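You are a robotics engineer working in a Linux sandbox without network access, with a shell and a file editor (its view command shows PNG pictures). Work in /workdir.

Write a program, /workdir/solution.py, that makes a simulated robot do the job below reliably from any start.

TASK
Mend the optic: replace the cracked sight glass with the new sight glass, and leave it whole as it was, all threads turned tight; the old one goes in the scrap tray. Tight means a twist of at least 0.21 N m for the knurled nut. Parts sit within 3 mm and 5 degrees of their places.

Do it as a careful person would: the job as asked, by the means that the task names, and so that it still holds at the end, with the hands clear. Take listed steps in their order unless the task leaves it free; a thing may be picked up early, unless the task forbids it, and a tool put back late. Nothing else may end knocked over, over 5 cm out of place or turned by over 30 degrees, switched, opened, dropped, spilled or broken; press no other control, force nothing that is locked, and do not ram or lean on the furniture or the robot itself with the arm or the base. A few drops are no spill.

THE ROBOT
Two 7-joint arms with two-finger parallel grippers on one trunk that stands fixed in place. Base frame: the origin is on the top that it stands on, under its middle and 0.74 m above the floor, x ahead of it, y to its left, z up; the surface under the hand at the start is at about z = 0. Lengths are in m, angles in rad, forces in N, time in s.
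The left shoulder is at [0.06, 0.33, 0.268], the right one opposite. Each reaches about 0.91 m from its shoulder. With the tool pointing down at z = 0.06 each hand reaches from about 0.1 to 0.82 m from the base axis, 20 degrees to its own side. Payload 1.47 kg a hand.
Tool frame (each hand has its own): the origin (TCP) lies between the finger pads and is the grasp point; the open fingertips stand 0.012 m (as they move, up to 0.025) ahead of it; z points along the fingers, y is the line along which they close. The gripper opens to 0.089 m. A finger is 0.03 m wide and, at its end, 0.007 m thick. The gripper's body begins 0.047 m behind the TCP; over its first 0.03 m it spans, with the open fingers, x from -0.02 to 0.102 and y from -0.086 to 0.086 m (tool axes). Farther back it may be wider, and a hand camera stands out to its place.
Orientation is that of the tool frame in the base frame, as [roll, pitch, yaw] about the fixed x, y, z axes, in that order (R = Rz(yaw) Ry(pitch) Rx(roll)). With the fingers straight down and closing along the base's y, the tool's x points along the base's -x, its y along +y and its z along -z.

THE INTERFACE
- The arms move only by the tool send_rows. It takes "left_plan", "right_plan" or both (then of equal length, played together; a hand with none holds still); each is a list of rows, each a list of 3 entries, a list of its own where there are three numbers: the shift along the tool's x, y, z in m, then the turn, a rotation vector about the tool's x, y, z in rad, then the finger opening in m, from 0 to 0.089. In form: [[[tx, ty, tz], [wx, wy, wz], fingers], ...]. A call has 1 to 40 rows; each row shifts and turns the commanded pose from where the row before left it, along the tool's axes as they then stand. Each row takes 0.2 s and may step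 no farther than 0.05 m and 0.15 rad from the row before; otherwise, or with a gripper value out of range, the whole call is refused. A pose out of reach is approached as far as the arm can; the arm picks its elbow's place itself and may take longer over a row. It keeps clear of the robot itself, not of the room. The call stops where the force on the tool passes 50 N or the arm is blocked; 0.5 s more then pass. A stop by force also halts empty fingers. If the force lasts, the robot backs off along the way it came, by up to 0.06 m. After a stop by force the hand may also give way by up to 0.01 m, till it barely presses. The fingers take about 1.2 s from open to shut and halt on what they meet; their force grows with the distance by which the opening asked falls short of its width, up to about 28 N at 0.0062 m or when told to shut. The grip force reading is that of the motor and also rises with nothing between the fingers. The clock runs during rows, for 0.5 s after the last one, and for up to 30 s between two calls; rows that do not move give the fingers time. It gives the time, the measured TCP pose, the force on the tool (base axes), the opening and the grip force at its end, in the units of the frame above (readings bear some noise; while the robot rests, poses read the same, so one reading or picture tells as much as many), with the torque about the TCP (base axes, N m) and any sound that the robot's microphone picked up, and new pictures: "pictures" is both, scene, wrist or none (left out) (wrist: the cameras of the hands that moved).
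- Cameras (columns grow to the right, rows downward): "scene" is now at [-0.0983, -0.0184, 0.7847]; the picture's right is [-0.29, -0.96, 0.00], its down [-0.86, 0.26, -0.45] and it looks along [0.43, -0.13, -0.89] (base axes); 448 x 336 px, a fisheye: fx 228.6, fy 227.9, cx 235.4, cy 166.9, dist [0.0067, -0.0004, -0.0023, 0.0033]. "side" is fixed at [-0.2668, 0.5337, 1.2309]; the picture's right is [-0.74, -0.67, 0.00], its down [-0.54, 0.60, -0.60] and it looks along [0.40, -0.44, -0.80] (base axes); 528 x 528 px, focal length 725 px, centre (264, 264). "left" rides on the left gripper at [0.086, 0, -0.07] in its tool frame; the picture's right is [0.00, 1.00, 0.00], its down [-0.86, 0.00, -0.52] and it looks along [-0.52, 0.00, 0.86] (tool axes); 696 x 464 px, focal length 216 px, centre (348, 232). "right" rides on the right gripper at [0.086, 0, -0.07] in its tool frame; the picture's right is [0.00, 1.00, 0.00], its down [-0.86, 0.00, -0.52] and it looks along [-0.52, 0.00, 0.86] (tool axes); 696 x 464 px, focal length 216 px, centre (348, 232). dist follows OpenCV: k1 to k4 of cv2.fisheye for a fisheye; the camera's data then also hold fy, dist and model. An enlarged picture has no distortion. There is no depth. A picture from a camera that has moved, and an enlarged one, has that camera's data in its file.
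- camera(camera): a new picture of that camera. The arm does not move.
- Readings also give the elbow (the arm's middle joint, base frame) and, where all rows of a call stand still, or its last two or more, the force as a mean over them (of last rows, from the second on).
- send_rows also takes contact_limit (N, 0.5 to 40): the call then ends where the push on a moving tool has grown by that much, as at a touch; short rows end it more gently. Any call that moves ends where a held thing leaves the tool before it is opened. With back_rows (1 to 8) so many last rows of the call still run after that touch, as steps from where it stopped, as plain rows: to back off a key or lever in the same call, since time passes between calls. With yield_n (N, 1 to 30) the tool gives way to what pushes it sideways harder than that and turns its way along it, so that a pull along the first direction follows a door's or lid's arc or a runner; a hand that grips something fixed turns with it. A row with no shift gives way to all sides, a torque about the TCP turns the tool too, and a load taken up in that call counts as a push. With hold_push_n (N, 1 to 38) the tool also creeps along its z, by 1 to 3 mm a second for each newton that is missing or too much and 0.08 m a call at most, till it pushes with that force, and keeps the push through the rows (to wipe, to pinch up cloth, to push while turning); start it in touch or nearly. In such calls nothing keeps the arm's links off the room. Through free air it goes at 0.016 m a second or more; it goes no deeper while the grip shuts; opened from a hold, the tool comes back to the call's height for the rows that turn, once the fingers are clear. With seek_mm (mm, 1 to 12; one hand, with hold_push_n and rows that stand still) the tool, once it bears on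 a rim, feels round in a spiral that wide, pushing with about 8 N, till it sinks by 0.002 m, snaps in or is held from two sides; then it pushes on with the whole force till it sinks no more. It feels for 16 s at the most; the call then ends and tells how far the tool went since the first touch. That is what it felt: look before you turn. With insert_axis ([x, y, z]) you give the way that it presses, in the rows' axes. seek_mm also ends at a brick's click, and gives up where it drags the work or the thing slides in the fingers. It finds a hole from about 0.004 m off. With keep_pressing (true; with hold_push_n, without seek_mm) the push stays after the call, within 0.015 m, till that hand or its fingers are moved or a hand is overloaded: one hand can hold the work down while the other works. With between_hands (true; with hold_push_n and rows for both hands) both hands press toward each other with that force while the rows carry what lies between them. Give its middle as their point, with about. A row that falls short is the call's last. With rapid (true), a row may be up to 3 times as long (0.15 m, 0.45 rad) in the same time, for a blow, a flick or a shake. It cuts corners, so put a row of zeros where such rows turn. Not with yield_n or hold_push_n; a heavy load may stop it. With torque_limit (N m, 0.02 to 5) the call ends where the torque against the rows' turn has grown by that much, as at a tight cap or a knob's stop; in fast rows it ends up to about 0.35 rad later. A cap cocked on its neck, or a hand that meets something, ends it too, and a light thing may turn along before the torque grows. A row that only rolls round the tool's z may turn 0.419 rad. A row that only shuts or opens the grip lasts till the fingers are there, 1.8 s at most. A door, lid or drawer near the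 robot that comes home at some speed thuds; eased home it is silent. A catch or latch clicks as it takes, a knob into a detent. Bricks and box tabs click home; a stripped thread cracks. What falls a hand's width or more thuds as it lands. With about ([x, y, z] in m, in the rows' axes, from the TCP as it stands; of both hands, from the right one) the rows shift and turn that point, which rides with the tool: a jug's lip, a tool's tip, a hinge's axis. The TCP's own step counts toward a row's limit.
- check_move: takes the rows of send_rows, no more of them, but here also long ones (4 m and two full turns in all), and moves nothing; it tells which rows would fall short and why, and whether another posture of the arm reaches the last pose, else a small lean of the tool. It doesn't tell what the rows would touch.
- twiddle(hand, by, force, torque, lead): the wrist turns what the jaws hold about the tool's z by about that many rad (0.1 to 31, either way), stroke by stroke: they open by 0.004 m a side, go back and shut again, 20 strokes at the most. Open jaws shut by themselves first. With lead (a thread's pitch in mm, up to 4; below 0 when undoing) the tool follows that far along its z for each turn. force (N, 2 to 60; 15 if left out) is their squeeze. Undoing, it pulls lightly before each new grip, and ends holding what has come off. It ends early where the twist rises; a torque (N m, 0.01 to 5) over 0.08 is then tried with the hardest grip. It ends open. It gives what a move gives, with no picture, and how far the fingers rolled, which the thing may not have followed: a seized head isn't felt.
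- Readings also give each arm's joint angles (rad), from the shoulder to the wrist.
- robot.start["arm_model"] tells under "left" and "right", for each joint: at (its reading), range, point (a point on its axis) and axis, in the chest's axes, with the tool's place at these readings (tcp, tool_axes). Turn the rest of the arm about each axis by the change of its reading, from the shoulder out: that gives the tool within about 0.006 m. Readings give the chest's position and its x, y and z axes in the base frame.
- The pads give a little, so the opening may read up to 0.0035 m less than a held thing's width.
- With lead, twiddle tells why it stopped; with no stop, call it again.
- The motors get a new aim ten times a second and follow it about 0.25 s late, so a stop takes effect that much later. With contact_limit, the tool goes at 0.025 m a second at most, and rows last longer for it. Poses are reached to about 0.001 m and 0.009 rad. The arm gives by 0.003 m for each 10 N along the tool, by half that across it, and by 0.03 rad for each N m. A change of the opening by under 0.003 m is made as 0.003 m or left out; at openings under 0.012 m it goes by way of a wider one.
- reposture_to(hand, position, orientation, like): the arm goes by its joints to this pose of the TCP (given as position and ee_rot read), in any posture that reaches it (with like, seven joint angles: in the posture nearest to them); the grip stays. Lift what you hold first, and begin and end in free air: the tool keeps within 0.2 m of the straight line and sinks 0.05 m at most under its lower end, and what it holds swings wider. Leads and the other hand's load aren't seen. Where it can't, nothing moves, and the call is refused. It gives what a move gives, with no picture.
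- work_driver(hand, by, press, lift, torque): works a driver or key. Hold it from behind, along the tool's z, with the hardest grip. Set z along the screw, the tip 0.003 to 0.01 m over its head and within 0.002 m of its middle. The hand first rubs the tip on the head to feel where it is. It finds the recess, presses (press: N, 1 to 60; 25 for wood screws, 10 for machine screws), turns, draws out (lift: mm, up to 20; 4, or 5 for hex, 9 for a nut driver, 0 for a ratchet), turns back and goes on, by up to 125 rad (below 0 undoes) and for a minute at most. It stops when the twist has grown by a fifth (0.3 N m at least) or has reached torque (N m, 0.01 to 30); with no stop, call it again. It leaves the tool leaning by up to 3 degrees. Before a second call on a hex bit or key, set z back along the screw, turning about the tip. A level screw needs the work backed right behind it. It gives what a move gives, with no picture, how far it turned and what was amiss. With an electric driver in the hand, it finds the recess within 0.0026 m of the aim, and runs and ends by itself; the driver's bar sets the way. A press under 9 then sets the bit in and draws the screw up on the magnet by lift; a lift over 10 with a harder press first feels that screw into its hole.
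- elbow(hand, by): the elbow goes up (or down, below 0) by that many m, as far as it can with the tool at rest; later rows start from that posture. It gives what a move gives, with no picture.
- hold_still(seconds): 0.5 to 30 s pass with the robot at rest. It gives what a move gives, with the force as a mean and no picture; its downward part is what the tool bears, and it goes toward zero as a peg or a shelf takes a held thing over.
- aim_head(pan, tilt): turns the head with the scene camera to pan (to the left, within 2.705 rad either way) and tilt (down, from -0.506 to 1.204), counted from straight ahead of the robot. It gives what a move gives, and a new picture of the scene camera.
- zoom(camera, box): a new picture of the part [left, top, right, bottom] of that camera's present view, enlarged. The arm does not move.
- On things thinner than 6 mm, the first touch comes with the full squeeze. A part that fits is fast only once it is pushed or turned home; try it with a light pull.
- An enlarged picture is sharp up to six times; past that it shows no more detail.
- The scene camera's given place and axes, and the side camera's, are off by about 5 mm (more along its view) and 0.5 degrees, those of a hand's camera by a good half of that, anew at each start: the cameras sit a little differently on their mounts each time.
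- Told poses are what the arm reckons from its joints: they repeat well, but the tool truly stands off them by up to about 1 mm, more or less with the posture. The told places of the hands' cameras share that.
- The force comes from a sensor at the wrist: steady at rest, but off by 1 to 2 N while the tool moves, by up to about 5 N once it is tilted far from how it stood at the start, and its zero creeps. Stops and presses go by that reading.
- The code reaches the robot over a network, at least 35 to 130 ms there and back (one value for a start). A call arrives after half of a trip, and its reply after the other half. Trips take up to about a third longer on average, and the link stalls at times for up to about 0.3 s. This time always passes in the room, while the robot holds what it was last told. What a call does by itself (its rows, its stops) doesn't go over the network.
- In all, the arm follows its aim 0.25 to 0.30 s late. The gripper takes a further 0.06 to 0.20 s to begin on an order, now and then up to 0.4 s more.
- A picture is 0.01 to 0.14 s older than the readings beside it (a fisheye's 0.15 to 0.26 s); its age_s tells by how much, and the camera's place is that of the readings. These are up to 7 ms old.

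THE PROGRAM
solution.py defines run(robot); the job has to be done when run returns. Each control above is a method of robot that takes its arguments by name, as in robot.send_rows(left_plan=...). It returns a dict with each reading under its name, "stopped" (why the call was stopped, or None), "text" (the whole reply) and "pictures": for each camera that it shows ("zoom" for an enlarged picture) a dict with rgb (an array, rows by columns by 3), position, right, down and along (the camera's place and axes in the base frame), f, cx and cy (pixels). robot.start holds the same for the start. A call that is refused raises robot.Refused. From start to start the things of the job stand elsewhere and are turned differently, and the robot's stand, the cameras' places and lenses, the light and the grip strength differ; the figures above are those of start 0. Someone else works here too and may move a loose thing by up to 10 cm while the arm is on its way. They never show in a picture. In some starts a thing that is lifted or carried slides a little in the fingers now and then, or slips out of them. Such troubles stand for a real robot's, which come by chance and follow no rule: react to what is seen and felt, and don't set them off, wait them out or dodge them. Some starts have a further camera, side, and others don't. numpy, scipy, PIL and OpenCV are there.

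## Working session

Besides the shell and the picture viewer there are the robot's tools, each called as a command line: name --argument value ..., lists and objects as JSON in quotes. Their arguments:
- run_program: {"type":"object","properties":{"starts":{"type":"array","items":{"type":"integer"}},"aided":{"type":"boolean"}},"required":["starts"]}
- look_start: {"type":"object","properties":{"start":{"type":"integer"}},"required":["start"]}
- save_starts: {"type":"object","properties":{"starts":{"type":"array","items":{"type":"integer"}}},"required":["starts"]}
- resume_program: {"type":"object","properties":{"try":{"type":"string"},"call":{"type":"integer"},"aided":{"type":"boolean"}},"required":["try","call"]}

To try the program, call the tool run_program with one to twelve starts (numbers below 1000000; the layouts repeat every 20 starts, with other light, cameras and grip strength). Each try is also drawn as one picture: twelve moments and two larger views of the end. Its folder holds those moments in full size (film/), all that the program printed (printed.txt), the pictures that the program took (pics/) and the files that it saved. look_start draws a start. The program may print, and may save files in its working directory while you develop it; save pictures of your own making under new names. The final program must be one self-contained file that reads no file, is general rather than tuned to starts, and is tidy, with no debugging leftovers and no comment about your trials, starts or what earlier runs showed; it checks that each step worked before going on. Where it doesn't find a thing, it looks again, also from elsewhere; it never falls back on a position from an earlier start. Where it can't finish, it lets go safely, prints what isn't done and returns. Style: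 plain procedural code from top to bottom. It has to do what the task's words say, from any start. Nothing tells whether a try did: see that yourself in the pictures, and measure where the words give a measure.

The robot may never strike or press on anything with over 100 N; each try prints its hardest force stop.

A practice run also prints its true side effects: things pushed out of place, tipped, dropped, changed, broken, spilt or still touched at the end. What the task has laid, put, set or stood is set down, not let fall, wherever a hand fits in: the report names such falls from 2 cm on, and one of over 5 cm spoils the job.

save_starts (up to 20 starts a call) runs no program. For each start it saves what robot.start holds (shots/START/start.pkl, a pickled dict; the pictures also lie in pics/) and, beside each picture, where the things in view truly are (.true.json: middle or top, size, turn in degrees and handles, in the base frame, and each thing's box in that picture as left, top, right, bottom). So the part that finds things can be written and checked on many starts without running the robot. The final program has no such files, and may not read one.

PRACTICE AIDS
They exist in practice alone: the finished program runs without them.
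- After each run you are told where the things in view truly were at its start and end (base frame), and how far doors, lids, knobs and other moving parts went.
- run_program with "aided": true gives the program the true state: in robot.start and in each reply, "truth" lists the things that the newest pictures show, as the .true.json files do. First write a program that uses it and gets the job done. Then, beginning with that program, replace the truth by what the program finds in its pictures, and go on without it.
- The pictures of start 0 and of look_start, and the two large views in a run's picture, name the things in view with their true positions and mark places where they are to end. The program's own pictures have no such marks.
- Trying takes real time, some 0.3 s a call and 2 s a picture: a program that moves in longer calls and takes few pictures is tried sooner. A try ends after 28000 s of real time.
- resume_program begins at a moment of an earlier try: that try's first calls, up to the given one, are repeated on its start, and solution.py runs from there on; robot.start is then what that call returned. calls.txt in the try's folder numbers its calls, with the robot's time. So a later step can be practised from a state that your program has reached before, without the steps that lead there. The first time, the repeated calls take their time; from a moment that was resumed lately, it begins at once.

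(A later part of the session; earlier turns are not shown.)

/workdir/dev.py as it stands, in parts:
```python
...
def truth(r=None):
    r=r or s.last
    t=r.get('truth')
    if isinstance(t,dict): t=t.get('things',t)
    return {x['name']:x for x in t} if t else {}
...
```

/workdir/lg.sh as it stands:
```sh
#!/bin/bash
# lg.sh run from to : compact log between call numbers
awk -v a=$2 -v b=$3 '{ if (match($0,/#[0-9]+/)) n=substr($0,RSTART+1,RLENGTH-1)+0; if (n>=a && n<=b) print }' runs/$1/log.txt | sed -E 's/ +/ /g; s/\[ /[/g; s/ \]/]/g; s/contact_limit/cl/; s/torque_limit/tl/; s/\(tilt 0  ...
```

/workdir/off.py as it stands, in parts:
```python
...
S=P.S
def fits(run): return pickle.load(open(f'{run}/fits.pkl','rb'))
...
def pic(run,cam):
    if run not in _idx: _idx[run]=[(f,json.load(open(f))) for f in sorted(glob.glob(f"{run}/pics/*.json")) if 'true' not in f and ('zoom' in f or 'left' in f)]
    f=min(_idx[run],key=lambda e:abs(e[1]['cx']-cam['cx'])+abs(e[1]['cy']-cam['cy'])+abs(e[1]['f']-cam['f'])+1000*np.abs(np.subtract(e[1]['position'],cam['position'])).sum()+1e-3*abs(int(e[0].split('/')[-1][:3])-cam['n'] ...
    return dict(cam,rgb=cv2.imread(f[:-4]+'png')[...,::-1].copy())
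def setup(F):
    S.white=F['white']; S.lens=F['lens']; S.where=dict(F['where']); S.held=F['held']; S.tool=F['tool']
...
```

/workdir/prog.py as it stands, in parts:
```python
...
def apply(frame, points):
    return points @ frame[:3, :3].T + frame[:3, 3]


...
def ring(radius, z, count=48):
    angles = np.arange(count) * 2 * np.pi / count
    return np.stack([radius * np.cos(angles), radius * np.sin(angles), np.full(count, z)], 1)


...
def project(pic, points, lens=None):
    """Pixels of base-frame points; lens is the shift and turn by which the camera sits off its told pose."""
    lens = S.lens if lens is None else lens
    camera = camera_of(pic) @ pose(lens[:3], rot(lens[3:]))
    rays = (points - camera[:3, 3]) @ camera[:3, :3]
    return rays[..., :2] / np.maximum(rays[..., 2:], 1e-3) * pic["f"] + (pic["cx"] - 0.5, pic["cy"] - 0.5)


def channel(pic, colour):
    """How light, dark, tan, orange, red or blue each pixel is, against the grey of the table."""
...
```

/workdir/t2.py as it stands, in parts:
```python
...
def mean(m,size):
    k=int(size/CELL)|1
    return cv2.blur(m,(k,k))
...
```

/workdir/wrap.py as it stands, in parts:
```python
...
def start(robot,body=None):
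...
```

run_program --starts '[86,80,82,83]' --aided true

```text
start 86: the program ran to its end; ended at 620 s after 452 calls; force stops 0; side effects: none; picture: runs/027_start86/film.png
truly, at the start (base frame, m): new sight glass middle [0.365, 0.022, 0.019], turned 42.0 degrees; top seal middle [0.305, 0.17, 0.116], turned -90.0 degrees; optic head middle [0.305, 0.17, 0.132], turned -90.0 degrees; knurled nut middle [0.305, 0.17, 0.16], turned -90.0 degrees; cork middle [0.305, 0.17, 0.168], turned -90.0 degrees; cracked sight glass middle [0.305, 0.17, 0.095], turned -90.0 degrees; optic scrap top [0.206, 0.013, 0.004], turned -172.0 degrees; leaflet middle [0.545, 0.217, 0.133], turned -81.0 degrees
truly, at the end (base frame, m): new sight glass middle [0.337, -0.042, 0.019], turned 44.0 degrees; top seal middle [0.43, -0.03, 0.007], turned -90.0 degrees; optic head middle [0.42, 0.08, 0.009], turned -90.0 degrees; knurled nut middle [0.339, 0.3, 0.019], turned 167.0 degrees; cork middle [0.339, 0.3, 0.027], turned 167.0 degrees; cracked sight glass middle [0.21, 0.013, 0.023], turned -90.0 degrees; optic scrap top [0.206, 0.013, 0.004], turned -172.0 degrees; scrap tray middle [0.206, 0.013, 0.015], turned -172.0 degrees; leaflet middle [0.545, 0.217, 0.133], turned -81.0 degrees
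test drop nut 0.164
Setback: the nut slipped out of the fingers.
Setback: the new glass is not where it was.
Setback: the hand has no room there.
Setback: the hand has no room there.
Setback: the hand has no room there.
Setback: the hand has no room there.
Setback: the hand has no room there.
Setback: the hand has no room there.
Setback: the hand has no room there.
Setback: the hand has no room there.
Setback: the hand has no room there.
Stopped, as the new glass could not be moved. Still to do: fit the new glass, fit the seal, fit the head, screw on the nut
calls 452 t 619.9

start 80: the program ran to its end; ended at 627 s after 426 calls; force stops 0; side effects: none; picture: runs/027_start80/film.png
truly, at the start (base frame, m): new sight glass middle [0.255, -0.089, 0.019], turned 91.0 degrees; top seal middle [0.305, 0.07, 0.116], turned -90.0 degrees; optic head middle [0.305, 0.07, 0.132], turned -90.0 degrees; knurled nut middle [0.305, 0.07, 0.16], turned -90.0 degrees; cork middle [0.305, 0.07, 0.168], turned -90.0 degrees; cracked sight glass middle [0.305, 0.07, 0.095], turned -90.0 degrees; optic scrap top [0.28, -0.231, 0.004], turned 153.0 degrees; leaflet middle [0.484, 0.187, 0.133], turned -83.0 degrees; scrap tray middle [0.28, -0.231, 0.015], turned 153.0 degrees
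truly, at the end (base frame, m): new sight glass middle [0.255, -0.089, 0.019], turned 91.0 degrees; top seal middle [0.181, -0.061, 0.024], turned -137.0 degrees; optic head middle [0.31, 0.199, 0.009], turned -135.0 degrees; knurled nut middle [0.18, 0.069, 0.019], turned -149.0 degrees; cork middle [0.18, 0.069, 0.027], turned -149.0 degrees; cracked sight glass middle [0.305, 0.07, 0.095], turned -90.0 degrees; optic scrap top [0.28, -0.231, 0.004], turned 153.0 degrees; scrap tray middle [0.28, -0.231, 0.015], turned 153.0 degrees
test drop seal 0.132
Setback: the seal slipped out of the fingers.
Setback: the arm did not get where it was sent.
Setback: the hand has no room there.
Setback: the hand has no room there.
Setback: the hand has no room there.
Setback: the hand has no room there.
Setback: the hand has no room there.
Setback: the hand has no room there.
Stopped, as the seal could not be moved. Still to do: take off the seal, scrap the old glass, fit the new glass, fit the seal, fit the head, screw on the nut
calls 426 t 626.8

start 82: the program ran to its end; ended at 561 s after 351 calls; force stops 0; side effects: optic glass old is still touched; picture: runs/027_start82/film.png
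truly, at the start (base frame, m): new sight glass middle [0.257, 0.063, 0.019], turned -4.0 degrees; top seal middle [0.255, 0.22, 0.116], turned -90.0 degrees; optic head middle [0.255, 0.22, 0.132], turned -90.0 degrees; knurled nut middle [0.255, 0.22, 0.16], turned -90.0 degrees; cork middle [0.255, 0.22, 0.168], turned -90.0 degrees; cracked sight glass middle [0.255, 0.22, 0.095], turned -90.0 degrees; optic scrap top [0.156, -0.059, 0.004], turned -53.0 degrees; leaflet middle [0.447, 0.213, 0.133], turned -84.0 degrees; clamp bar middle [0.335, 0.66, 0.004], turned -97.0 degrees
truly, at the end (base frame, m): new sight glass middle [0.257, 0.063, 0.019], turned -4.0 degrees; top seal middle [0.32, -0.099, 0.007], turned -92.0 degrees; optic head middle [0.3, -0.009, 0.009], turned -113.0 degrees; knurled nut middle [0.18, 0.091, 0.019], turned -107.0 degrees; cork middle [0.18, 0.091, 0.027], turned -107.0 degrees; cracked sight glass middle [0.251, -0.149, 0.019], turned -127.0 degrees; optic scrap top [0.156, -0.059, 0.004], turned -53.0 degrees; scrap tray middle [0.156, -0.059, 0.015], turned -53.0 degrees; leaflet middle [0.447, 0.213, 0.133], turned -84.0 degrees
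test drop seal 0.071
Setback: the seal slipped out of the fingers.
test drop old glass 0.128
Setback: the old glass did not come to stand where it should.
Setback: the old glass did not come to stand where it should.
Setback: the old glass did not come to stand where it should.
Setback: the old glass did not come to stand where it should.
Setback: the old glass did not come to stand where it should.
Setback: the old glass did not come to stand where it should.
Setback: the old glass did not come to stand where it should.
Setback: the old glass did not come to stand where it should.
Setback: the old glass did not come to stand where it should.
Setback: the old glass did not come to stand where it should.
Stopped, as the old glass could not be moved. Still to do: scrap the old glass, fit the new glass, fit the seal, fit the head, screw on the nut
The hand is not clear: the old glass did not come to stand where it should.
calls 351 t 560.5

start 83: the program ran to its end; ended at 714 s after 555 calls; force stops 0; side effects: none; picture: runs/027_start83/film.png
truly, at the start (base frame, m): new sight glass middle [0.352, 0.068, 0.019], turned -107.0 degrees; top seal middle [0.305, 0.22, 0.116], turned -90.0 degrees; optic head middle [0.305, 0.22, 0.132], turned -90.0 degrees; knurled nut middle [0.305, 0.22, 0.16], turned -90.0 degrees; cork middle [0.305, 0.22, 0.168], turned -90.0 degrees; cracked sight glass middle [0.305, 0.22, 0.095], turned -90.0 degrees; optic scrap top [0.319, -0.071, 0.004], turned 3.0 degrees; leaflet middle [0.562, 0.196, 0.133], turned -77.0 degrees; scrap tray middle [0.319, -0.071, 0.015], turned 3.0 degrees; clamp bar middle [0.385, 0.66, 0.004], turned -97.0 degrees
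truly, at the end (base frame, m): new sight glass middle [0.305, 0.22, 0.095], turned -106.0 degrees; top seal middle [0.305, 0.22, 0.116], turned -90.0 degrees; optic head middle [0.305, 0.22, 0.132], turned -90.0 degrees; knurled nut middle [0.305, 0.22, 0.16], turned 156.0 degrees; cork middle [0.305, 0.22, 0.168], turned 156.0 degrees; cracked sight glass middle [0.322, -0.072, 0.023], turned -90.0 degrees; optic scrap top [0.319, -0.071, 0.004], turned 3.0 degrees; leaflet middle [0.562, 0.196, 0.133], turned -77.0 degrees; scrap tray middle [0.319, -0.071, 0.015], turned 3.0 degrees
test drop head 0.172
Setback: the head slipped out of the fingers.
test drop seal 0.161
Setback: the seal slipped out of the fingers.
The new glass is in, the nut is tight and the old glass is in the tray.
calls 555 t 713.6
```

```bash
cd /workdir; grep -n "MISHAP\|TEST DROP\|TRUTH moved" runs/027_start86/log.txt | cut -c1-200 | head -20; n=$(grep -n "MISHAP" runs/027_start86/log.txt | sed -n 3p | cut -d: -f1); sed -n "$((n-25)),$((n+2))p" runs/027_start86/log.txt | sed -E 's/ +/ /g' | cut -c1-190
```

```text
241:!!! TEST DROP nut [ 339.9  300.1  164.2]
243:!!! MISHAP in set_down the nut slipped out of the fingers
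432:      TRUTH moved new sight glass [0.365, 0.022, 0.019] -> [0.337, -0.042, 0.019] yaw 42.0 44.0 tilt 0
434:!!! MISHAP in reach_for the new glass is not where it was
455:!!! MISHAP in best_of the hand has no room there
477:!!! MISHAP in best_of the hand has no room there
508:!!! MISHAP in best_of the hand has no room there
530:!!! MISHAP in best_of the hand has no room there
561:!!! MISHAP in best_of the hand has no room there
583:!!! MISHAP in best_of the hand has no room there
610:!!! MISHAP in best_of the hand has no room there
641:!!! MISHAP in best_of the hand has no room there
662:!!! MISHAP in best_of the hand has no room there
663:!!! MISHAP in transfer the new glass could not be moved
 #278 t=358 send6 p=[ 365.8 21.1 198.8] yaw=0.00 lean=[-0.2 -0.2] F=[0.3, 0.5, -0.5] Tz=0.0 w=60.7 g=0.1 e=-5 
 #279 t=359 send5 p=[ 365.3 20.5 86.2] yaw=0.00 lean=[-0. 0.] F=[-0.1, 0.3, -0.3] Tz=0.01 w=60.7 g=0.1 e=8 
 TRUTH moved new sight glass [0.365, 0.022, 0.019] -> [0.337, -0.042, 0.019] yaw 42.0 44.0 tilt 0
 fit#280 new glass at=[ 370.4 32.3 0. ] yaw=0.0 lean=[ 0. 0.] d=[ 5.4 11.6 0. ] merit=-54 err=[ 33.4 74.3 0. ] (tilt 0 yaw 44.0) 
!!! MISHAP in reach_for the new glass is not where it was
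>> withdraw new glass
 #281 t=360 send1 p=[ 365.3 20.4 86.2] yaw=0.00 lean=[-0. 0.] F=[-0.1, 0.3, -0.4] Tz=0.0 w=60.7 g=0.1 e=8 
 #282 t=367 send31 {'contact_limit': 15} p=[ 364.9 20.2 210.3] yaw=0.00 lean=[ 0. -0.1] F=[0.1, 0.5, -0.4] Tz=0.0 w=60.7 g=0.0 e=-7 
>> find new glass
>>> take_station left 0.0 
 #283 t=370 send10 p=[ 364.5 20.4 429.2] yaw=0.00 lean=[-0.1 0. ] F=[0.4, 0.4, -0.4] Tz=0.0 w=60.7 g=0.0 e=-5 
 #284 t=372 repo0 p=[ 329.4 149.1 420.1] yaw=-0.00 lean=[-0.2 0.1] F=[0.0, 0.7, -0.7] Tz=0.0 w=60.7 g=0.0 e=13 
 joints [0.705, -0.461, -0.079, 1.923, -0.035, 1.681, -2.513] [-2.234, -0.075, -0.157, 1.48, -0.012, 1.737, -2.183]
>>> search new glass True
 #285 t=374 send5 p=[ 380.4 51.2 420. ] yaw=-0.00 lean=[ 0.3 -0. ] F=[0.4, 0.7, -0.6] Tz=-0.01 w=60.7 g=0.0 e=1 
 #286 t=375 send2 p=[ 380.4 49.8 400.1] yaw=0.01 lean=[-0.2 0.1] F=[0.4, 0.5, -0.4] Tz=0.0 w=60.7 g=0.1 e=1 
 peaks [((0.247, 0.048), 0.95), ((0.254, -0.011), 0.92), ((0.337, -0.042), 0.43)] max 0.9468377716952885
>>>> identify new glass True
 = identify at=[ 268.9 46.3 14.7] yaw=188.1 tilt=87 az=-172 err=[-86.9 85.6 -3.2] (tilt 0 yaw 44.0)
 = search at=[ 268.9 46.3 14.7] yaw=188.1 tilt=87 az=-172 
>> pick new glass
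>>> reach_for new glass
 #292 t=381 send1 p=[ 380.5 49.8 400.2] yaw=0.01 lean=[-0.2 0.1] F=[0.4, 0.5, -0.5] Tz=0.0 w=60.7 g=0.1 e=1 
>>>> best_grasp new glass
>>>>> best_of 0.061399999999999996 
!!! MISHAP in best_of the hand has no room there
>> withdraw new glass
 #293 t=382 send1 p=[ 380.5 49.8 400.3] yaw=0.01 lean=[-0.2 0.1] F=[0.5, 0.5, -0.4] Tz=0.0 w=60.7 g=0.1 e=1 
```

View /workdir/runs/027_start86/film.png

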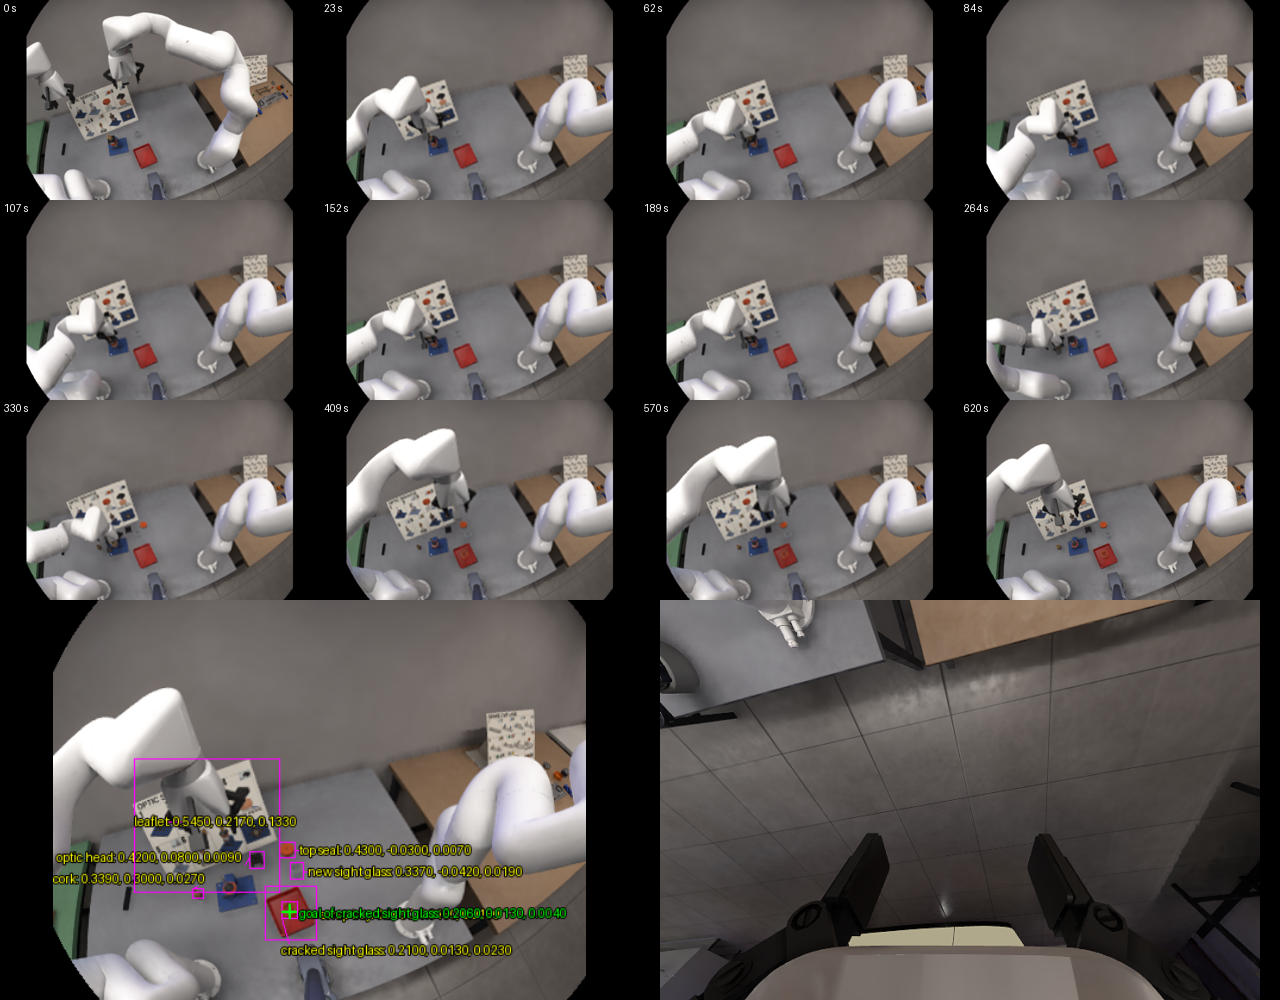

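```bash
cd /workdir && cat > lm.sh <<'EOF'
#!/bin/bash
# lm.sh run : outline of events
grep -E "MISHAP|TEST DROP|TRUTH moved|^> |= identify|= best_of|peaks|STOP.*(force|blocked)" runs/$1/log.txt | sed -E 's/ +/ /g; s/\[ /[/g; s/ \]/]/g' | cut -c1-${2:-170}
EOF
chmod +x lm.sh; ./lm.sh 027_start80 | sed -n 8,45p; echo; ./lm.sh 027_start82 | sed -n 8,60p
```

```text
 #155 t=222 send14 {'contact_limit': 3} p=[180.7 69.3 27.3] yaw=-0.00 lean=[-0.2 -0.2] F=[0.3, -0.2, 0.2] Tz=0.0 w=30.1 g=27.4 e=-4 STOP stopped in row 9 (left hand): the
> transfer head put_aside
 = best_of at=[304.5 70.3 149.5] yaw=0.0 lean=[0. 0.]tilt=180 az=0 
 = best_of at=[310. 199.8 26.4] yaw=-45.0 lean=[0.1 -0.1]tilt=180 az=-45 
 #178 t=253 send14 {'contact_limit': 3} p=[310.4 199.5 26.5] yaw=-0.78 lean=[0.1 0.2] F=[0.6, -0.2, 0.2] Tz=0.0 w=41.9 g=27.8 e=108 STOP stopped in row 9 (left hand): the
> transfer seal put_aside
 = best_of at=[304.5 70.3 134.5] yaw=0.0 lean=[0. 0.]tilt=180 az=0 
 = best_of at=[360.3 -90.4 25.9] yaw=-0.0 lean=[-0.2 0.]tilt=180 az=180 
!!! TEST DROP seal [360.4 -90.5 131.5]
!!! MISHAP in set_down the seal slipped out of the fingers
 peaks [((0.358, -0.061), 0.68), ((0.268, -0.233), 0.5), ((0.253, -0.213), 0.49)] max 0.6789594978613025
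 = identify at=[358.7 -60.9 13.6] yaw=38.2 lean=[1.1 0.5]tilt=179 az=24 err=[-0.2 1.1 -0.4] (tilt 180 yaw 71.0)
 = best_of at=[355.6 -59.5 29.7] yaw=-22.5 tilt=148 az=-22 
 = best_of at=[352.7 -130.5 27.8] yaw=-0.0 tilt=120 az=180 
 #226 t=329 send5 p=[354.4 -130.5 154.1] yaw=0.00 lean=[-49.7 0.1] F=[1.2, 0.2, -0.1] Tz=0.01 w=48.0 g=9.7 e=97 STOP stopped in row 4 (left hand): the arm was blocked; th
!!! MISHAP in set_down the arm did not get where it was sent
 = best_of at=[352.7 -130.5 27.8] yaw=-0.0 tilt=120 az=180 
 TRUTH moved leaflet [0.485, 0.187, 0.133] -> [0.495, 0.205, 0.133] yaw -83.0 -78.0 tilt 0
 TRUTH moved leaflet [0.495, 0.205, 0.133] -> [0.498, 0.211, 0.133] yaw -78.0 -77.0 tilt 0
 #237 t=344 send14 {'contact_limit': 3} p=[353. -130.8 28.5] yaw=-0.00 lean=[-49.6 -0.1] F=[1.3, -0.1, 0.8] Tz=0.03 w=48.0 g=9.7 e=101 STOP stopped in row 10 (left hand):
 TRUTH moved top seal [0.33, -0.131, 0.025] -> [0.33, -0.136, 0.024] yaw 90.0 90.0 tilt 90
 peaks [((0.257, -0.233), 0.52), ((0.277, -0.248), 0.51), ((0.28, -0.223), 0.49)] max 0.5189743998863372
 peaks [((0.262, -0.232), 0.58), ((0.274, -0.254), 0.56), ((0.336, -0.14), 0.55)] max 0.5750229530255494
 = identify at=[336. -134.7 25.5] yaw=183.9 tilt=90 az=-179 err=[-1. 1.3 1.5] (tilt 90 yaw 90.0)
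 = best_of at=[334.4 -134.7 30.6] yaw=180.5 tilt=148 az=-179 
 = best_of at=[175.2 -54.6 31.1] yaw=-45.0 tilt=146 az=-45 
 #282 t=422 send14 {'contact_limit': 3} p=[178.8 -58.4 31.5] yaw=-0.79 lean=[17.7 -17.8] F=[0.7, -0.1, 0.8] Tz=-0.02 w=46.7 g=5.7 e=-97 STOP stopped in row 9 (left hand):
 peaks [((0.259, -0.23), 0.55), ((0.271, -0.252), 0.53), ((0.261, -0.205), 0.52)] max 0.5468726210695722
 = identify at=[234.7 -187.7 20.9] yaw=-27.0 tilt=72 az=-27 err=[59.6 -129.7 -0.9] (tilt 90 yaw -137.0)
!!! MISHAP in best_of the hand has no room there
 peaks [((0.256, -0.234), 0.53), ((0.276, -0.249), 0.52), ((0.279, -0.224), 0.51)] max 0.5329029250647793
 peaks [((0.261, -0.234), 0.59), ((0.273, -0.256), 0.57), ((0.261, -0.209), 0.56)] max 0.5892472675841568
 = identify at=[234.8 -188. 20.6] yaw=-26.9 tilt=72 az=-27 err=[59.7 -130.1 -1.2] (tilt 90 yaw -137.0)
!!! MISHAP in best_of the hand has no room there
 peaks [((0.255, -0.231), 0.53), ((0.275, -0.246), 0.52), ((0.278, -0.221), 0.5)] max 0.5326220733749439
 peaks [((0.26, -0.235), 0.59), ((0.275, -0.255), 0.58), ((0.26, -0.21), 0.57)] max 0.5932562745391806
 = identify at=[232.5 -191.8 20.7] yaw=-26.8 tilt=72 az=-27 err=[57.4 -133.9 -1.1] (tilt 90 yaw -137.0)
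!!! MISHAP in best_of the hand has no room there

 #186 t=256 send14 {'contact_limit': 3} p=[179.7 90. 26.8] yaw=-0.00 lean=[0.2 -0.3] F=[-0.5, -0.1, 0.0] Tz=-0.01 w=29.3 g=27.8 e=16 STOP stopped in row 10 (left hand): t
> transfer head put_aside
 = best_of at=[255.9 219.5 149.5] yaw=0.0 lean=[0. 0.]tilt=180 az=0 
 = best_of at=[300.2 -10.2 26.8] yaw=-22.5 lean=[0. -0.]tilt=180 az=-22 
 #208 t=286 send14 {'contact_limit': 3} p=[300.7 -10.2 26.9] yaw=-0.40 lean=[0. 0.1] F=[-0.1, 0.2, 0.3] Tz=-0.01 w=42.0 g=28.2 e=9 STOP stopped in row 10 (left hand): the
> transfer seal put_aside
 = best_of at=[255.9 219.5 134.5] yaw=0.0 lean=[0. 0.]tilt=180 az=0 
 = best_of at=[320.4 -100. 25.5] yaw=-22.5 lean=[0. -0.]tilt=180 az=-22 
!!! TEST DROP seal [320.7 -99.2 70.6]
!!! MISHAP in set_down the seal slipped out of the fingers
 peaks [((0.323, -0.091), 0.67), ((0.303, -0.106), 0.39), ((0.178, -0.061), 0.38)] max 0.6675611890955758
 = identify at=[322.4 -91.4 0.] yaw=2.5 lean=[0. 0.] err=[0.4 -1.4 0.] (tilt 0 yaw -114.0)
 = best_of at=[322.4 -91.4 25.5] yaw=0.0 lean=[0. 0.]tilt=180 az=0 
 = best_of at=[320.3 -99.8 25.2] yaw=-22.5 lean=[0.1 -0.]tilt=180 az=-22 
 #255 t=357 send14 {'contact_limit': 3} p=[320.7 -100.5 25.1] yaw=-0.40 lean=[-0. 0.2] F=[-0.3, -0.1, 0.7] Tz=-0.01 w=47.6 g=7.6 e=18 STOP stopped in row 9 (left hand): t
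> transfer old glass put_in_tray
 = best_of at=[255.9 219.5 112.] yaw=0.0 lean=[0. 0.]tilt=180 az=0 
!!! TEST DROP old glass [255.8 218.9 127.9]
 = best_of at=[148.7 -68.8 40.4] yaw=22.5 lean=[-0. -0.]tilt=180 az=-158 
 = best_of at=[158.7 -58.8 40.4] yaw=22.5 lean=[-0. -0.]tilt=180 az=-158 
 #280 t=389 send8 {'contact_limit': 4} p=[159.6 -58.5 55.9] yaw=0.39 lean=[-0.2 0.1] F=[-0.3, 0.2, 0.8] Tz=-0.01 w=40.0 g=28.2 e=21 STOP stopped in row 8 (left hand): the
!!! MISHAP in set_down the old glass did not come to stand where it should
 = best_of at=[109.8 110.3 36.4] yaw=-0.0 lean=[-0. 0.]tilt=180 az=180 
 #288 t=407 send8 {'contact_limit': 4} p=[109.4 109.9 51.4] yaw=-0.00 lean=[-0.2 -0.1] F=[-0.2, 0.0, 0.6] Tz=0.0 w=39.7 g=28.1 e=-39 STOP stopped in row 8 (left hand): th
!!! MISHAP in set_down the old glass did not come to stand where it should
 = best_of at=[249.9 -149.7 36.4] yaw=-22.5 lean=[-0. 0.]tilt=180 az=158 
 #295 t=424 send8 {'contact_limit': 4} p=[250.1 -150.2 51.8] yaw=-0.39 lean=[0.2 -0.2] F=[-0.1, -0.3, 1.0] Tz=-0.01 w=39.7 g=28.1 e=20 STOP stopped in row 8 (left hand): 
!!! MISHAP in set_down the old glass did not come to stand where it should
 = best_of at=[109.8 110.3 36.4] yaw=-0.0 lean=[-0. 0.]tilt=180 az=180 
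 #302 t=441 send8 {'contact_limit': 4} p=[110.3 109.5 51.3] yaw=-0.00 lean=[0.2 -0.1] F=[-0.4, -0.3, 0.8] Tz=-0.01 w=39.7 g=27.7 e=-39 STOP stopped in row 8 (left hand): 
!!! MISHAP in set_down the old glass did not come to stand where it should
 = best_of at=[249.9 -149.7 36.4] yaw=-22.5 lean=[-0. 0.]tilt=180 az=158 
 #309 t=458 send8 {'contact_limit': 4} p=[250.4 -150.2 51.5] yaw=-0.40 lean=[0.1 -0.] F=[-0.3, -0.1, 1.0] Tz=-0.01 w=39.7 g=27.6 e=20 STOP stopped in row 8 (left hand): t
!!! MISHAP in set_down the old glass did not come to stand where it should
 = best_of at=[109.8 110.3 36.4] yaw=-0.0 lean=[-0. 0.]tilt=180 az=180 
 #316 t=475 send8 {'contact_limit': 4} p=[110.2 109.3 51.2] yaw=-0.00 lean=[0. 0.] F=[-0.4, 0.2, 0.6] Tz=-0.02 w=39.7 g=28.0 e=-38 STOP stopped in row 8 (left hand): the 
!!! MISHAP in set_down the old glass did not come to stand where it should
 = best_of at=[249.9 -149.7 36.4] yaw=-22.5 lean=[-0. 0.]tilt=180 az=158 
 #323 t=492 send8 {'contact_limit': 4} p=[250.5 -149.9 51.5] yaw=-0.39 lean=[0. 0.] F=[-0.2, -0.1, 1.0] Tz=-0.01 w=39.7 g=27.8 e=20 STOP stopped in row 8 (left hand): the
!!! MISHAP in set_down the old glass did not come to stand where it should
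 = best_of at=[109.8 110.3 36.4] yaw=-0.0 lean=[-0. 0.]tilt=180 az=180 
 #330 t=509 send8 {'contact_limit': 4} p=[110.1 109.6 51.1] yaw=0.00 lean=[0. -0.] F=[-0.2, 0.4, 1.3] Tz=0.0 w=39.7 g=28.4 e=-37 STOP stopped in row 8 (left hand): the fo
!!! MISHAP in set_down the old glass did not come to stand where it should
 = best_of at=[249.9 -149.7 36.4] yaw=-22.5 lean=[-0. 0.]tilt=180 az=158 
 #337 t=526 send8 {'contact_limit': 4} p=[250.2 -149. 51.5] yaw=-0.39 lean=[0.1 0.] F=[-0.5, 0.2, 0.9] Tz=-0.01 w=39.7 g=27.8 e=19 STOP stopped in row 8 (left hand): the 
!!! MISHAP in set_down the old glass did not come to stand where it should
 = best_of at=[109.8 110.3 36.4] yaw=-0.0 lean=[-0. 0.]tilt=180 az=180 
 #344 t=544 send8 {'contact_limit': 4} p=[109.6 109.8 51.1] yaw=-0.00 lean=[-0.2 0.3] F=[-0.4, 0.2, 0.6] Tz=0.0 w=39.7 g=27.6 e=-38 STOP stopped in row 8 (left hand): the
!!! MISHAP in set_down the old glass did not come to stand where it should
!!! MISHAP in transfer the old glass could not be moved
> stop_safely
 = best_of at=[249.9 -149.7 36.4] yaw=-22.5 lean=[-0. 0.]tilt=180 az=158 
 #351 t=560 send8 {'contact_limit': 4} p=[250.6 -149.8 51.4] yaw=-0.39 lean=[0.2 -0.1] F=[-0.2, 0.1, 0.9] Tz=0.0 w=39.7 g=27.1 e=20 STOP stopped in row 8 (left hand): the
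```

```bash
cd /workdir && ./lg.sh 027_start80 205 240 230 | head -70; python3 - <<'EOF'
import pickle,numpy as np
d=pickle.load(open('/workdir/shots/0/start.pkl','rb'))
m=d['arm_model']['left']; print({k:(np.round(v,3).tolist()) for k,v in m.items()})
EOF
```

```text
 #208 t=298 send1 p=[289.9 -149.2 400.4] yaw=0.00 F=[0.5, -0.3, 0.0] Tz=-0.01 w=69.1 e=12 
>>>> best_grasp seal
>>>>> best_of 0.069 
 = best_of at=[355.6 -59.5 29.7] yaw=-22.5 tilt=148 az=-22 
 = best_grasp at=[355.6 -59.5 29.7] yaw=-22.5 tilt=148 az=-22 
 #210 t=300 send8 p=[354.7 -60.1 400.1] yaw=-0.39 lean=[27.8 -11.5] F=[0.6, -0.3, -0.1] Tz=0.0 w=69.1 e=-13 
 #211 t=303 send11 p=[356.2 -60. 80.1] yaw=-0.39 lean=[27.6 -11.5] F=[0.5, -0.6, 0.0] Tz=0.03 w=69.1 e=13 
 fit#212 seal at=[358.9 -61.4 13.7] yaw=257.4 lean=[0.1 -0.1]tilt=180 az=-47 d=[0.2 -0.5 0.] merit=103 err=[-0.1 0.6 -0.3] (tilt 180 yaw 71.0) 
 #213 t=304 send2 p=[356.2 -60. 79.9] yaw=-0.39 lean=[27.6 -11.6] F=[0.6, -0.6, 0.0] Tz=0.03 w=69.1 e=13 
 fit#214 seal at=[358.9 -61.5 13.7] yaw=268.8 lean=[0.2 -0.2]tilt=180 az=-42 d=[0. -0.1 0.] merit=105 err=[-0. 0.5 -0.3] (tilt 180 yaw 71.0) 
 #215 t=308 send13 {'cl': 5} p=[356.4 -59.9 29.1] yaw=-0.40 lean=[27.7 -11.6] F=[0.6, -0.4, -0.1] Tz=0.01 w=69.1 e=21 
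 fit#216 seal at=[359.1 -61.1 13.9] yaw=276.3 lean=[0.1 -0.1]tilt=180 az=-40 d=[0.1 0.4 0.2] merit=80 err=[0.1 0.9 -0.1] (tilt 180 yaw 71.0) 
 #217 t=309 send2 p=[355.2 -59.9 29.3] yaw=-0.40 lean=[27.7 -11.6] F=[0.6, -0.4, 0.1] Tz=0.0 w=69.1 e=21 
>>> close_on seal
 #218 t=311 send1 p=[355.3 -60. 29.5] yaw=-0.40 lean=[27.7 -11.6] F=[0.4, -0.6, 0.2] Tz=0.01 w=48.0 g=9.9 e=21 
>>> lift_off
 #219 t=313 send4 {'cl': 15} p=[355.4 -60. 44.2] yaw=-0.39 lean=[27.6 -11.5] F=[0.5, -0.2, -0.3] Tz=-0.01 w=48.0 g=9.9 e=18 
>> withdraw seal
 #220 t=321 send40 {'cl': 15} p=[355.9 -60.2 204.4] yaw=-0.40 lean=[27.7 -11.6] F=[0.9, -0.3, -0.3] Tz=-0.01 w=48.0 g=9.2 e=-12 
 #221 t=322 send2 {'cl': 15} p=[356.4 -60.7 212.4] yaw=-0.40 lean=[27.6 -11.6] F=[0.6, -0.1, -0.3] Tz=-0.01 w=48.0 g=9.8 e=-13 
>> put_aside
>>> free_spots
>>> best_goal 
>>>> best_of 0.069 
 #222 check: left hand would fall short: row 3, 4 (row 3: the arm is stretched; short by 0.028 m and 0.506 rad; no clear posture reaches the last pose from here)
 = best_of at=[352.7 -130.5 27.8] yaw=-0.0 tilt=120 az=180 
 = best_goal at=[337. -130. 24.4] yaw=-26.8 tilt=88 az=180 
>>> set_down 
 #224 t=327 send16 p=[352.8 -130.8 211.4] yaw=0.00 lean=[-49.8 0.1] F=[1.3, 0.4, -0.1] Tz=0.05 w=48.0 g=10.1 e=96 
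 #225 t=328 elbo0 p=[352.7 -130.9 211.7] yaw=0.00 lean=[-49.8 0.1] F=[1.2, 0.2, 0.0] Tz=0.03 w=48.0 g=9.7 e=96 ['left hand out of reach, approached as far as the arm can: row 1']
 #226 t=329 send5 p=[354.4 -130.5 154.1] yaw=0.00 lean=[-49.7 0.1] F=[1.2, 0.2, -0.1] Tz=0.01 w=48.0 g=9.7 e=97 STOP stopped in row 4 (left hand): the arm was blocked; the commanded pose is now the measured one ['the left forearm 
!!! MISHAP in set_down the arm did not get where it was sent
>> withdraw seal
 #227 t=333 send14 {'cl': 15} p=[354.6 -130.4 210.8] yaw=0.00 lean=[-49.7 0.1] F=[1.2, 0.2, -0.3] Tz=0.01 w=48.0 g=9.9 e=97 ['stops so far: 1']
>> put_aside
>>> free_spots
>>> best_goal 
>>>> best_of 0.069 
 #228 check: left hand would fall short: row 2, 3, 4 (row 2: the arm is stretched; short by 0.031 m and 0.332 rad; no clear posture reaches the last pose from here)
 = best_of at=[352.7 -130.5 27.8] yaw=-0.0 tilt=120 az=180 
 = best_goal at=[337. -130. 24.4] yaw=-26.8 tilt=88 az=180 
>>> set_down 
 #230 t=334 elbo0 p=[354.5 -130.4 210.6] yaw=0.00 lean=[-49.8 0.1] F=[1.3, 0.3, -0.2] Tz=0.03 w=48.0 g=9.7 e=97 ['left hand out of reach, approached as far as the arm can: row 1', 'stops so far: 1']
 #231 t=335 elbo0 p=[354.5 -130.4 210.6] yaw=0.00 lean=[-49.8 0.1] F=[1.2, 0.2, -0.2] Tz=0.01 w=48.0 g=9.7 e=97 ['left hand out of reach, approached as far as the arm can: row 1', 'stops so far: 1']
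 #232 t=337 send5 p=[353.1 -131. 72.8] yaw=-0.00 lean=[-49.5 0.1] F=[1.1, 0.1, 0.3] Tz=0.01 w=48.0 g=9.9 e=101 ['the left forearm leant on something, up to 33 N', 'hardest press of base, trunk or arm so far: 31 N', 'stops so far: 
 TRUTH moved leaflet [0.485, 0.187, 0.133] -> [0.495, 0.205, 0.133] yaw -83.0 -78.0 tilt 0
 #233 t=338 elbo0 p=[352.9 -130.3 72.3] yaw=0.00 lean=[-49.6 0.2] F=[1.3, 0.0, -0.1] Tz=-0.01 w=48.0 g=9.7 e=100 ['left hand out of reach, approached as far as the arm can: row 1', 'hardest press of base, trunk or arm so far: 31 N
 fit#234 seal at=[336.5 -130.2 68.9] yaw=-27.1 tilt=88 az=180 d=[-0.1 -0.3 0.1] merit=85 err=[-0.5 0.8 0.1] (tilt 89 yaw 90.0) 
 #235 t=339 send2 p=[353. -130.4 68.2] yaw=-0.00 lean=[-49.6 -0.1] F=[1.4, 0.3, 0.0] Tz=0.03 w=48.0 g=10.2 e=101 ['hardest press of base, trunk or arm so far: 31 N', 'stops so far: 1']
 #236 t=342 send8 {'cl': 4} p=[353. -130.9 38.2] yaw=-0.00 lean=[-49.6 -0.1] F=[1.4, 0.3, -0.7] Tz=0.02 w=48.0 g=9.8 e=100 ['hardest press of base, trunk or arm so far: 31 N', 'stops so far: 1']
 TRUTH moved leaflet [0.495, 0.205, 0.133] -> [0.498, 0.211, 0.133] yaw -78.0 -77.0 tilt 0
 #237 t=344 send14 {'cl': 3} p=[353. -130.8 28.5] yaw=-0.00 lean=[-49.6 -0.1] F=[1.3, -0.1, 0.8] Tz=0.03 w=48.0 g=9.7 e=101 STOP stopped in row 10 (left hand): the force on the tool changed by as much as was asked; the commanded p
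>>>> let_go
 #238 t=346 send1 p=[353. -130.8 28.4] yaw=-0.00 lean=[-49.6 -0.1] F=[1.3, 0.2, 0.1] Tz=0.01 w=68.5 e=101 ['hardest press of base, trunk or arm so far: 31 N', 'stops so far: 1']
 TRUTH moved top seal [0.33, -0.131, 0.025] -> [0.33, -0.136, 0.024] yaw 90.0 90.0 tilt 90
 #239 t=347 send3 p=[352.4 -130.7 78.5] yaw=-0.00 lean=[-49.6 -0.1] F=[1.3, 0.1, -0.2] Tz=0.01 w=68.5 e=103 ['hardest press of base, trunk or arm so far: 31 N', 'stops so far: 1']
>> find seal
>>> take_station left 0.0 
 #240 t=349 send10 p=[351.6 -130. 288.4] yaw=-0.00 lean=[-49.5 -0.1] F=[1.3, 0.3, 0.1] Tz=0.02 w=68.5 e=95 ['left hand out of reach, approached as far as the arm can: row 7 (row 7: the arm is stretched; short by 0.036 m and 0.0 raTraceback (most recent call last):
  File "<stdin>", line 3, in <module>
    return _wrapfunc(a, 'round', decimals=decimals, out=out)
    return _wrapit(obj, method, *args, **kwds)
    result = getattr(arr, method)(*args, **kwds)
numpy._core._exceptions._UFuncOutputCastingError: Cannot cast ufunc 'multiply' output from dtype('float64') to dtype('bool') with casting rule 'same_kind'
```

```bash
cd /workdir && python3 - <<'EOF'
import pickle,numpy as np
d=pickle.load(open('/workdir/shots/0/start.pkl','rb'))
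m=d['arm_model']['left']
for k,v in m.items(): print(k,v)
p=np.array(m['point']); print(np.linalg.norm(p-np.array(m['tcp']),axis=1), np.linalg.norm(np.diff(p,axis=0),axis=1))
EOF
grep -h "check:" runs/023_start80/log.txt runs/022_start80/log.txt | head -5; cat runs/022_start80/printed.txt | head -40
```

```text
at [1.22016, -0.53285, -0.49864, 2.03052, -0.24539, 1.58877, -2.36318]
range [[-3.05433, 3.05433], [-2.02458, 2.05949], [-3.05433, 3.05433], [-0.05236, 3.15905], [-3.05433, 3.05433], [-1.65806, 3.10669], [-3.05433, 3.05433]]
point [[0.06, 0.33, 0.0], [0.06, 0.33, 0.0], [0.0089, 0.4698, 0.2524], [0.0461, 0.4411, 0.2758], [0.3025, 0.2153, 0.357], [0.3025, 0.2153, 0.357], [0.3566, 0.162, 0.26]]
axis [[0.0, 0.0, -1.0], [0.9392, 0.3435, 0.0], [0.1745, -0.477, -0.8614], [0.6833, 0.6885, -0.2429], [-0.7128, 0.7012, -0.0175], [0.7013, 0.7129, 0.0], [0.0003, -0.0003, 1.0]]
slides [False, False, False, False, False, False, False]
tcp [0.3566, 0.162, 0.1102]
tool_axes [[-1.0, -0.0013, 0.0003], [-0.0013, 1.0, 0.0003], [-0.0003, 0.0003, -1.0]]
[0.35824517 0.35824517 0.48565108 0.4491441  0.25822072 0.25822072
 0.1498    ] [0.         0.29302049 0.05248895 0.35116953 0.         0.12319375]
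  #131 check: left hand would fall short: row 3, 4, 5 (row 3: joint 1, 5 at its end (1 is at the shoulder); short by 0.002 m and 0.07 rad; another posture of the arm reaches 
  #132 check: left hand would fall short: row 4, 5 (row 4: joint 1, 5 at its end (1 is at the shoulder); short by 0.002 m and 0.663 rad; another posture of the arm reaches th
  #133 check: left hand would fall short: row 4, 5 (row 4: joint 1, 5 at its end (1 is at the shoulder); short by 0.005 m and 0.663 rad; another posture of the arm reaches th
  #134 check: left hand would fall short: row 4, 5 (row 4: joint 1, 5 at its end (1 is at the shoulder); short by 0.005 m and 0.593 rad; another posture of the arm reaches th
  #135 check: left hand would fall short: row 3, 4, 5 (row 3: joint 1, 5 at its end (1 is at the shoulder); short by 0.002 m and 0.07 rad; another posture of the arm reaches 
1.05 0.15 0.0 +++++.+
1.05 0.15 -0.15 ++++.+.
1.05 0.28 0.05 +++++++
1.05 0.28 -0.1 .+++++.
1.05 0.28 -0.25 ..+++..
1.05 0.4 0.25 +++++++
1.05 0.4 0.05 +++++++
1.05 0.4 -0.12 ..+++++
0.75 0.15 0.0 +++++.+
0.75 0.15 -0.15 ++++++.
0.75 0.28 0.05 +++++++
0.75 0.28 -0.1 +++++++
0.75 0.28 -0.25 ..+++..
0.75 0.4 0.25 +++++++
0.75 0.4 0.05 +++++++
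0.75 0.4 -0.12 .++++++
-0.6 0.15 0.0 +.+++++
-0.6 0.15 -0.15 ++..+++
-0.6 0.28 0.05 +++++++
-0.6 0.28 -0.1 +++++++
-0.6 0.28 -0.25 ++...++
-0.6 0.4 0.25 +++++++
-0.6 0.4 0.05 +++++++
-0.6 0.4 -0.12 +++..++
calls 173 t 11.6
```

```bash
cd /workdir && ./lg.sh 027_start80 252 262 200 | grep -v "^>" | head -20; cat > t_col.py <<'EOF'
from off import *
import pickle
for s in range(20):
    try: truth,L=pickle.load(open(f'runs/010_start{s}/data.pkl','rb'))
    except Exception as e: print(s,e); continue
    if s==0: print([t for t,_,_ in L], type(truth))
    T={x['name']:x for x in (truth if isinstance(truth,list) else truth.get('things',truth.values()))}
    out=[]
    for tag,r,p in L:
        if not tag.startswith('wide'): continue
        if p['rgb'].ndim==1: p=dict(p,rgb=cv2.imdecode(p['rgb'],1))
        if tag=='wide0': S.white=np.median(p['rgb'][40:240,100:-100].reshape(-1,3),0)/128
        S.lens=np.zeros(6)
        tr=T.get('scrap tray') or T.get('optic scrap')
        c=np.array(tr.get('centre') or tr.get('top'))
        pts=P.box(np.linspace(-.03,.03,7),np.linspace(-.03,.03,7),[0])+[c[0],c[1],.004]
        uv=P.project(p,pts).astype(np.float32)
        if uv[:,1].max()>260 or uv.min()<0 or uv[:,0].max()>690: continue
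        out.append(float(np.round(np.median(cv2.remap(P.channel(p,'orange'),uv[None],None,cv2.INTER_LINEAR)),2)))
    print(s,out,end=' | ')
print()
for run in sorted(glob.glob('runs/021_*')+glob.glob('runs/017_*')):
    o=[]
    for F in fits(run):
        if F['name']=='seal' and not F['held'] and F['out'][0][2,3]<0.01 and F['out'][1].mean()>.7:
            setup(F); p=pic(run,F['cams'][0]); uv=P.project(p,P.apply(F['out'][0],P.ring(.015,.014))).astype(np.float32)
            o.append(float(np.round(np.median(cv2.remap(P.channel(p,'orange'),uv[None],None,cv2.INTER_LINEAR)),2)))
    print(run[-2:],o[:1],end=' ')
EOF
python3 t_col.py
```

```text
 #259 t=376 send1 p=[240.6 -20. 399.8] yaw=0.00 F=[0.5, -0.2, 0.1] Tz=-0.01 w=68.5 e=-17 ['hardest press of base, trunk or arm so far: 31 N', 'stops so far: 1']
 #260 check: left hand would fall short: row 3, 4 (row 3: joint 4 at its end (1 is at the shoulder); short by 0.14 m and 0.0 rad; another posture of the arm reaches the last
 #261 check: left hand would fall short: row 3, 4 (row 3: joint 4 at its end (1 is at the shoulder); short by 0.14 m and 0.0 rad; another posture of the arm reaches the last
 = best_of at=[334.4 -134.7 30.6] yaw=180.5 tilt=148 az=-179 
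 = best_grasp at=[334.4 -134.7 30.6] yaw=180.5 tilt=148 az=-179 
0 [Errno 2] No such file or directory: 'runs/010_start0/data.pkl'
1 [Errno 2] No such file or directory: 'runs/010_start1/data.pkl'
2 [Errno 2] No such file or directory: 'runs/010_start2/data.pkl'
3 [Errno 2] No such file or directory: 'runs/010_start3/data.pkl'
4 [Errno 2] No such file or directory: 'runs/010_start4/data.pkl'
5 [Errno 2] No such file or directory: 'runs/010_start5/data.pkl'
6 [Errno 2] No such file or directory: 'runs/010_start6/data.pkl'
7 [Errno 2] No such file or directory: 'runs/010_start7/data.pkl'
8 [Errno 2] No such file or directory: 'runs/010_start8/data.pkl'
9 [Errno 2] No such file or directory: 'runs/010_start9/data.pkl'
10 [Errno 2] No such file or directory: 'runs/010_start10/data.pkl'
11 [Errno 2] No such file or directory: 'runs/010_start11/data.pkl'
12 [Errno 2] No such file or directory: 'runs/010_start12/data.pkl'
13 [Errno 2] No such file or directory: 'runs/010_start13/data.pkl'
14 [Errno 2] No such file or directory: 'runs/010_start14/data.pkl'
15 [Errno 2] No such file or directory: 'runs/010_start15/data.pkl'
16 [Errno 2] No such file or directory: 'runs/010_start16/data.pkl'
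17 [Errno 2] No such file or directory: 'runs/010_start17/data.pkl'
18 [Errno 2] No such file or directory: 'runs/010_start18/data.pkl'
19 [Errno 2] No such file or directory: 'runs/010_start19/data.pkl'

62 [0.28999999165534973] 65 [0.2800000011920929] 67 [0.2800000011920929] 69 [] 70 [0.28999999165534973] 71 [0.27000001072883606] 72 [0.2800000011920929] 73 [0.28999999165534973] 74 [0.28999999165534973] 76 [0.28999999165534973] 78 [0.28999999165534973] 79 [0.28999999165534973] 69 [0.28999999165534973] 71 [0.27000001072883606] 80 [0.28999999165534973] 81 [0.28999999165534973] 82 [0.2800000011920929] 83 [0.27000001072883606] 84 [0.28999999165534973] 85 [0.2800000011920929] 86 [] 89 [0.28999999165534973] 91 [0.28999999165534973] 93 [] 
```

```bash
cd /workdir && ls runs | grep ^010 | tr '\n' ' '; sed -i 's/for s in range(20):/for s in [int(r.split("start")[1]) for r in sorted(glob.glob("runs\/010_*"))]:/; /^print()/,$d' t_col.py; python3 t_col.py; ./lg.sh 027_start80 259 262 330
```

```text
010_start21 010_start24 010_start25 010_start27 010_start28 010_start29 010_start33 010_start34 010_start36 010_start37 010_start38 010_start39 21 [0.07999999821186066, 0.07000000029802322] | 24 [0.07000000029802322, 0.07000000029802322] | 25 [0.07000000029802322, 0.05999999865889549] | 27 [0.07000000029802322, 0.05999999865889549] | 28 [0.07000000029802322, 0.07000000029802322] | 29 [0.07999999821186066, 0.07999999821186066] | 33 [0.07999999821186066, 0.07000000029802322] | 34 [0.07000000029802322, 0.07000000029802322] | 36 [0.07000000029802322, 0.07000000029802322] | 37 [0.07000000029802322, 0.07000000029802322] | 38 [0.09000000357627869, 0.07999999821186066] | 39 [0.09000000357627869, 0.07000000029802322] |  #259 t=376 send1 p=[240.6 -20. 399.8] yaw=0.00 F=[0.5, -0.2, 0.1] Tz=-0.01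 w=68.5 e=-17 ['hardest press of base, trunk or arm so far: 31 N', 'stops so far: 1']
>>>> best_grasp seal
>>>>> best_of 0.069 
 #260 check: left hand would fall short: row 3, 4 (row 3: joint 4 at its end (1 is at the shoulder); short by 0.14 m and 0.0 rad; another posture of the arm reaches the last
 #261 check: left hand would fall short: row 3, 4 (row 3: joint 4 at its end (1 is at the shoulder); short by 0.14 m and 0.0 rad; another posture of the arm reaches the last
 = best_of at=[334.4 -134.7 30.6] yaw=180.5 tilt=148 az=-179 
 = best_grasp at=[334.4 -134.7 30.6] yaw=180.5 tilt=148 az=-179 
```

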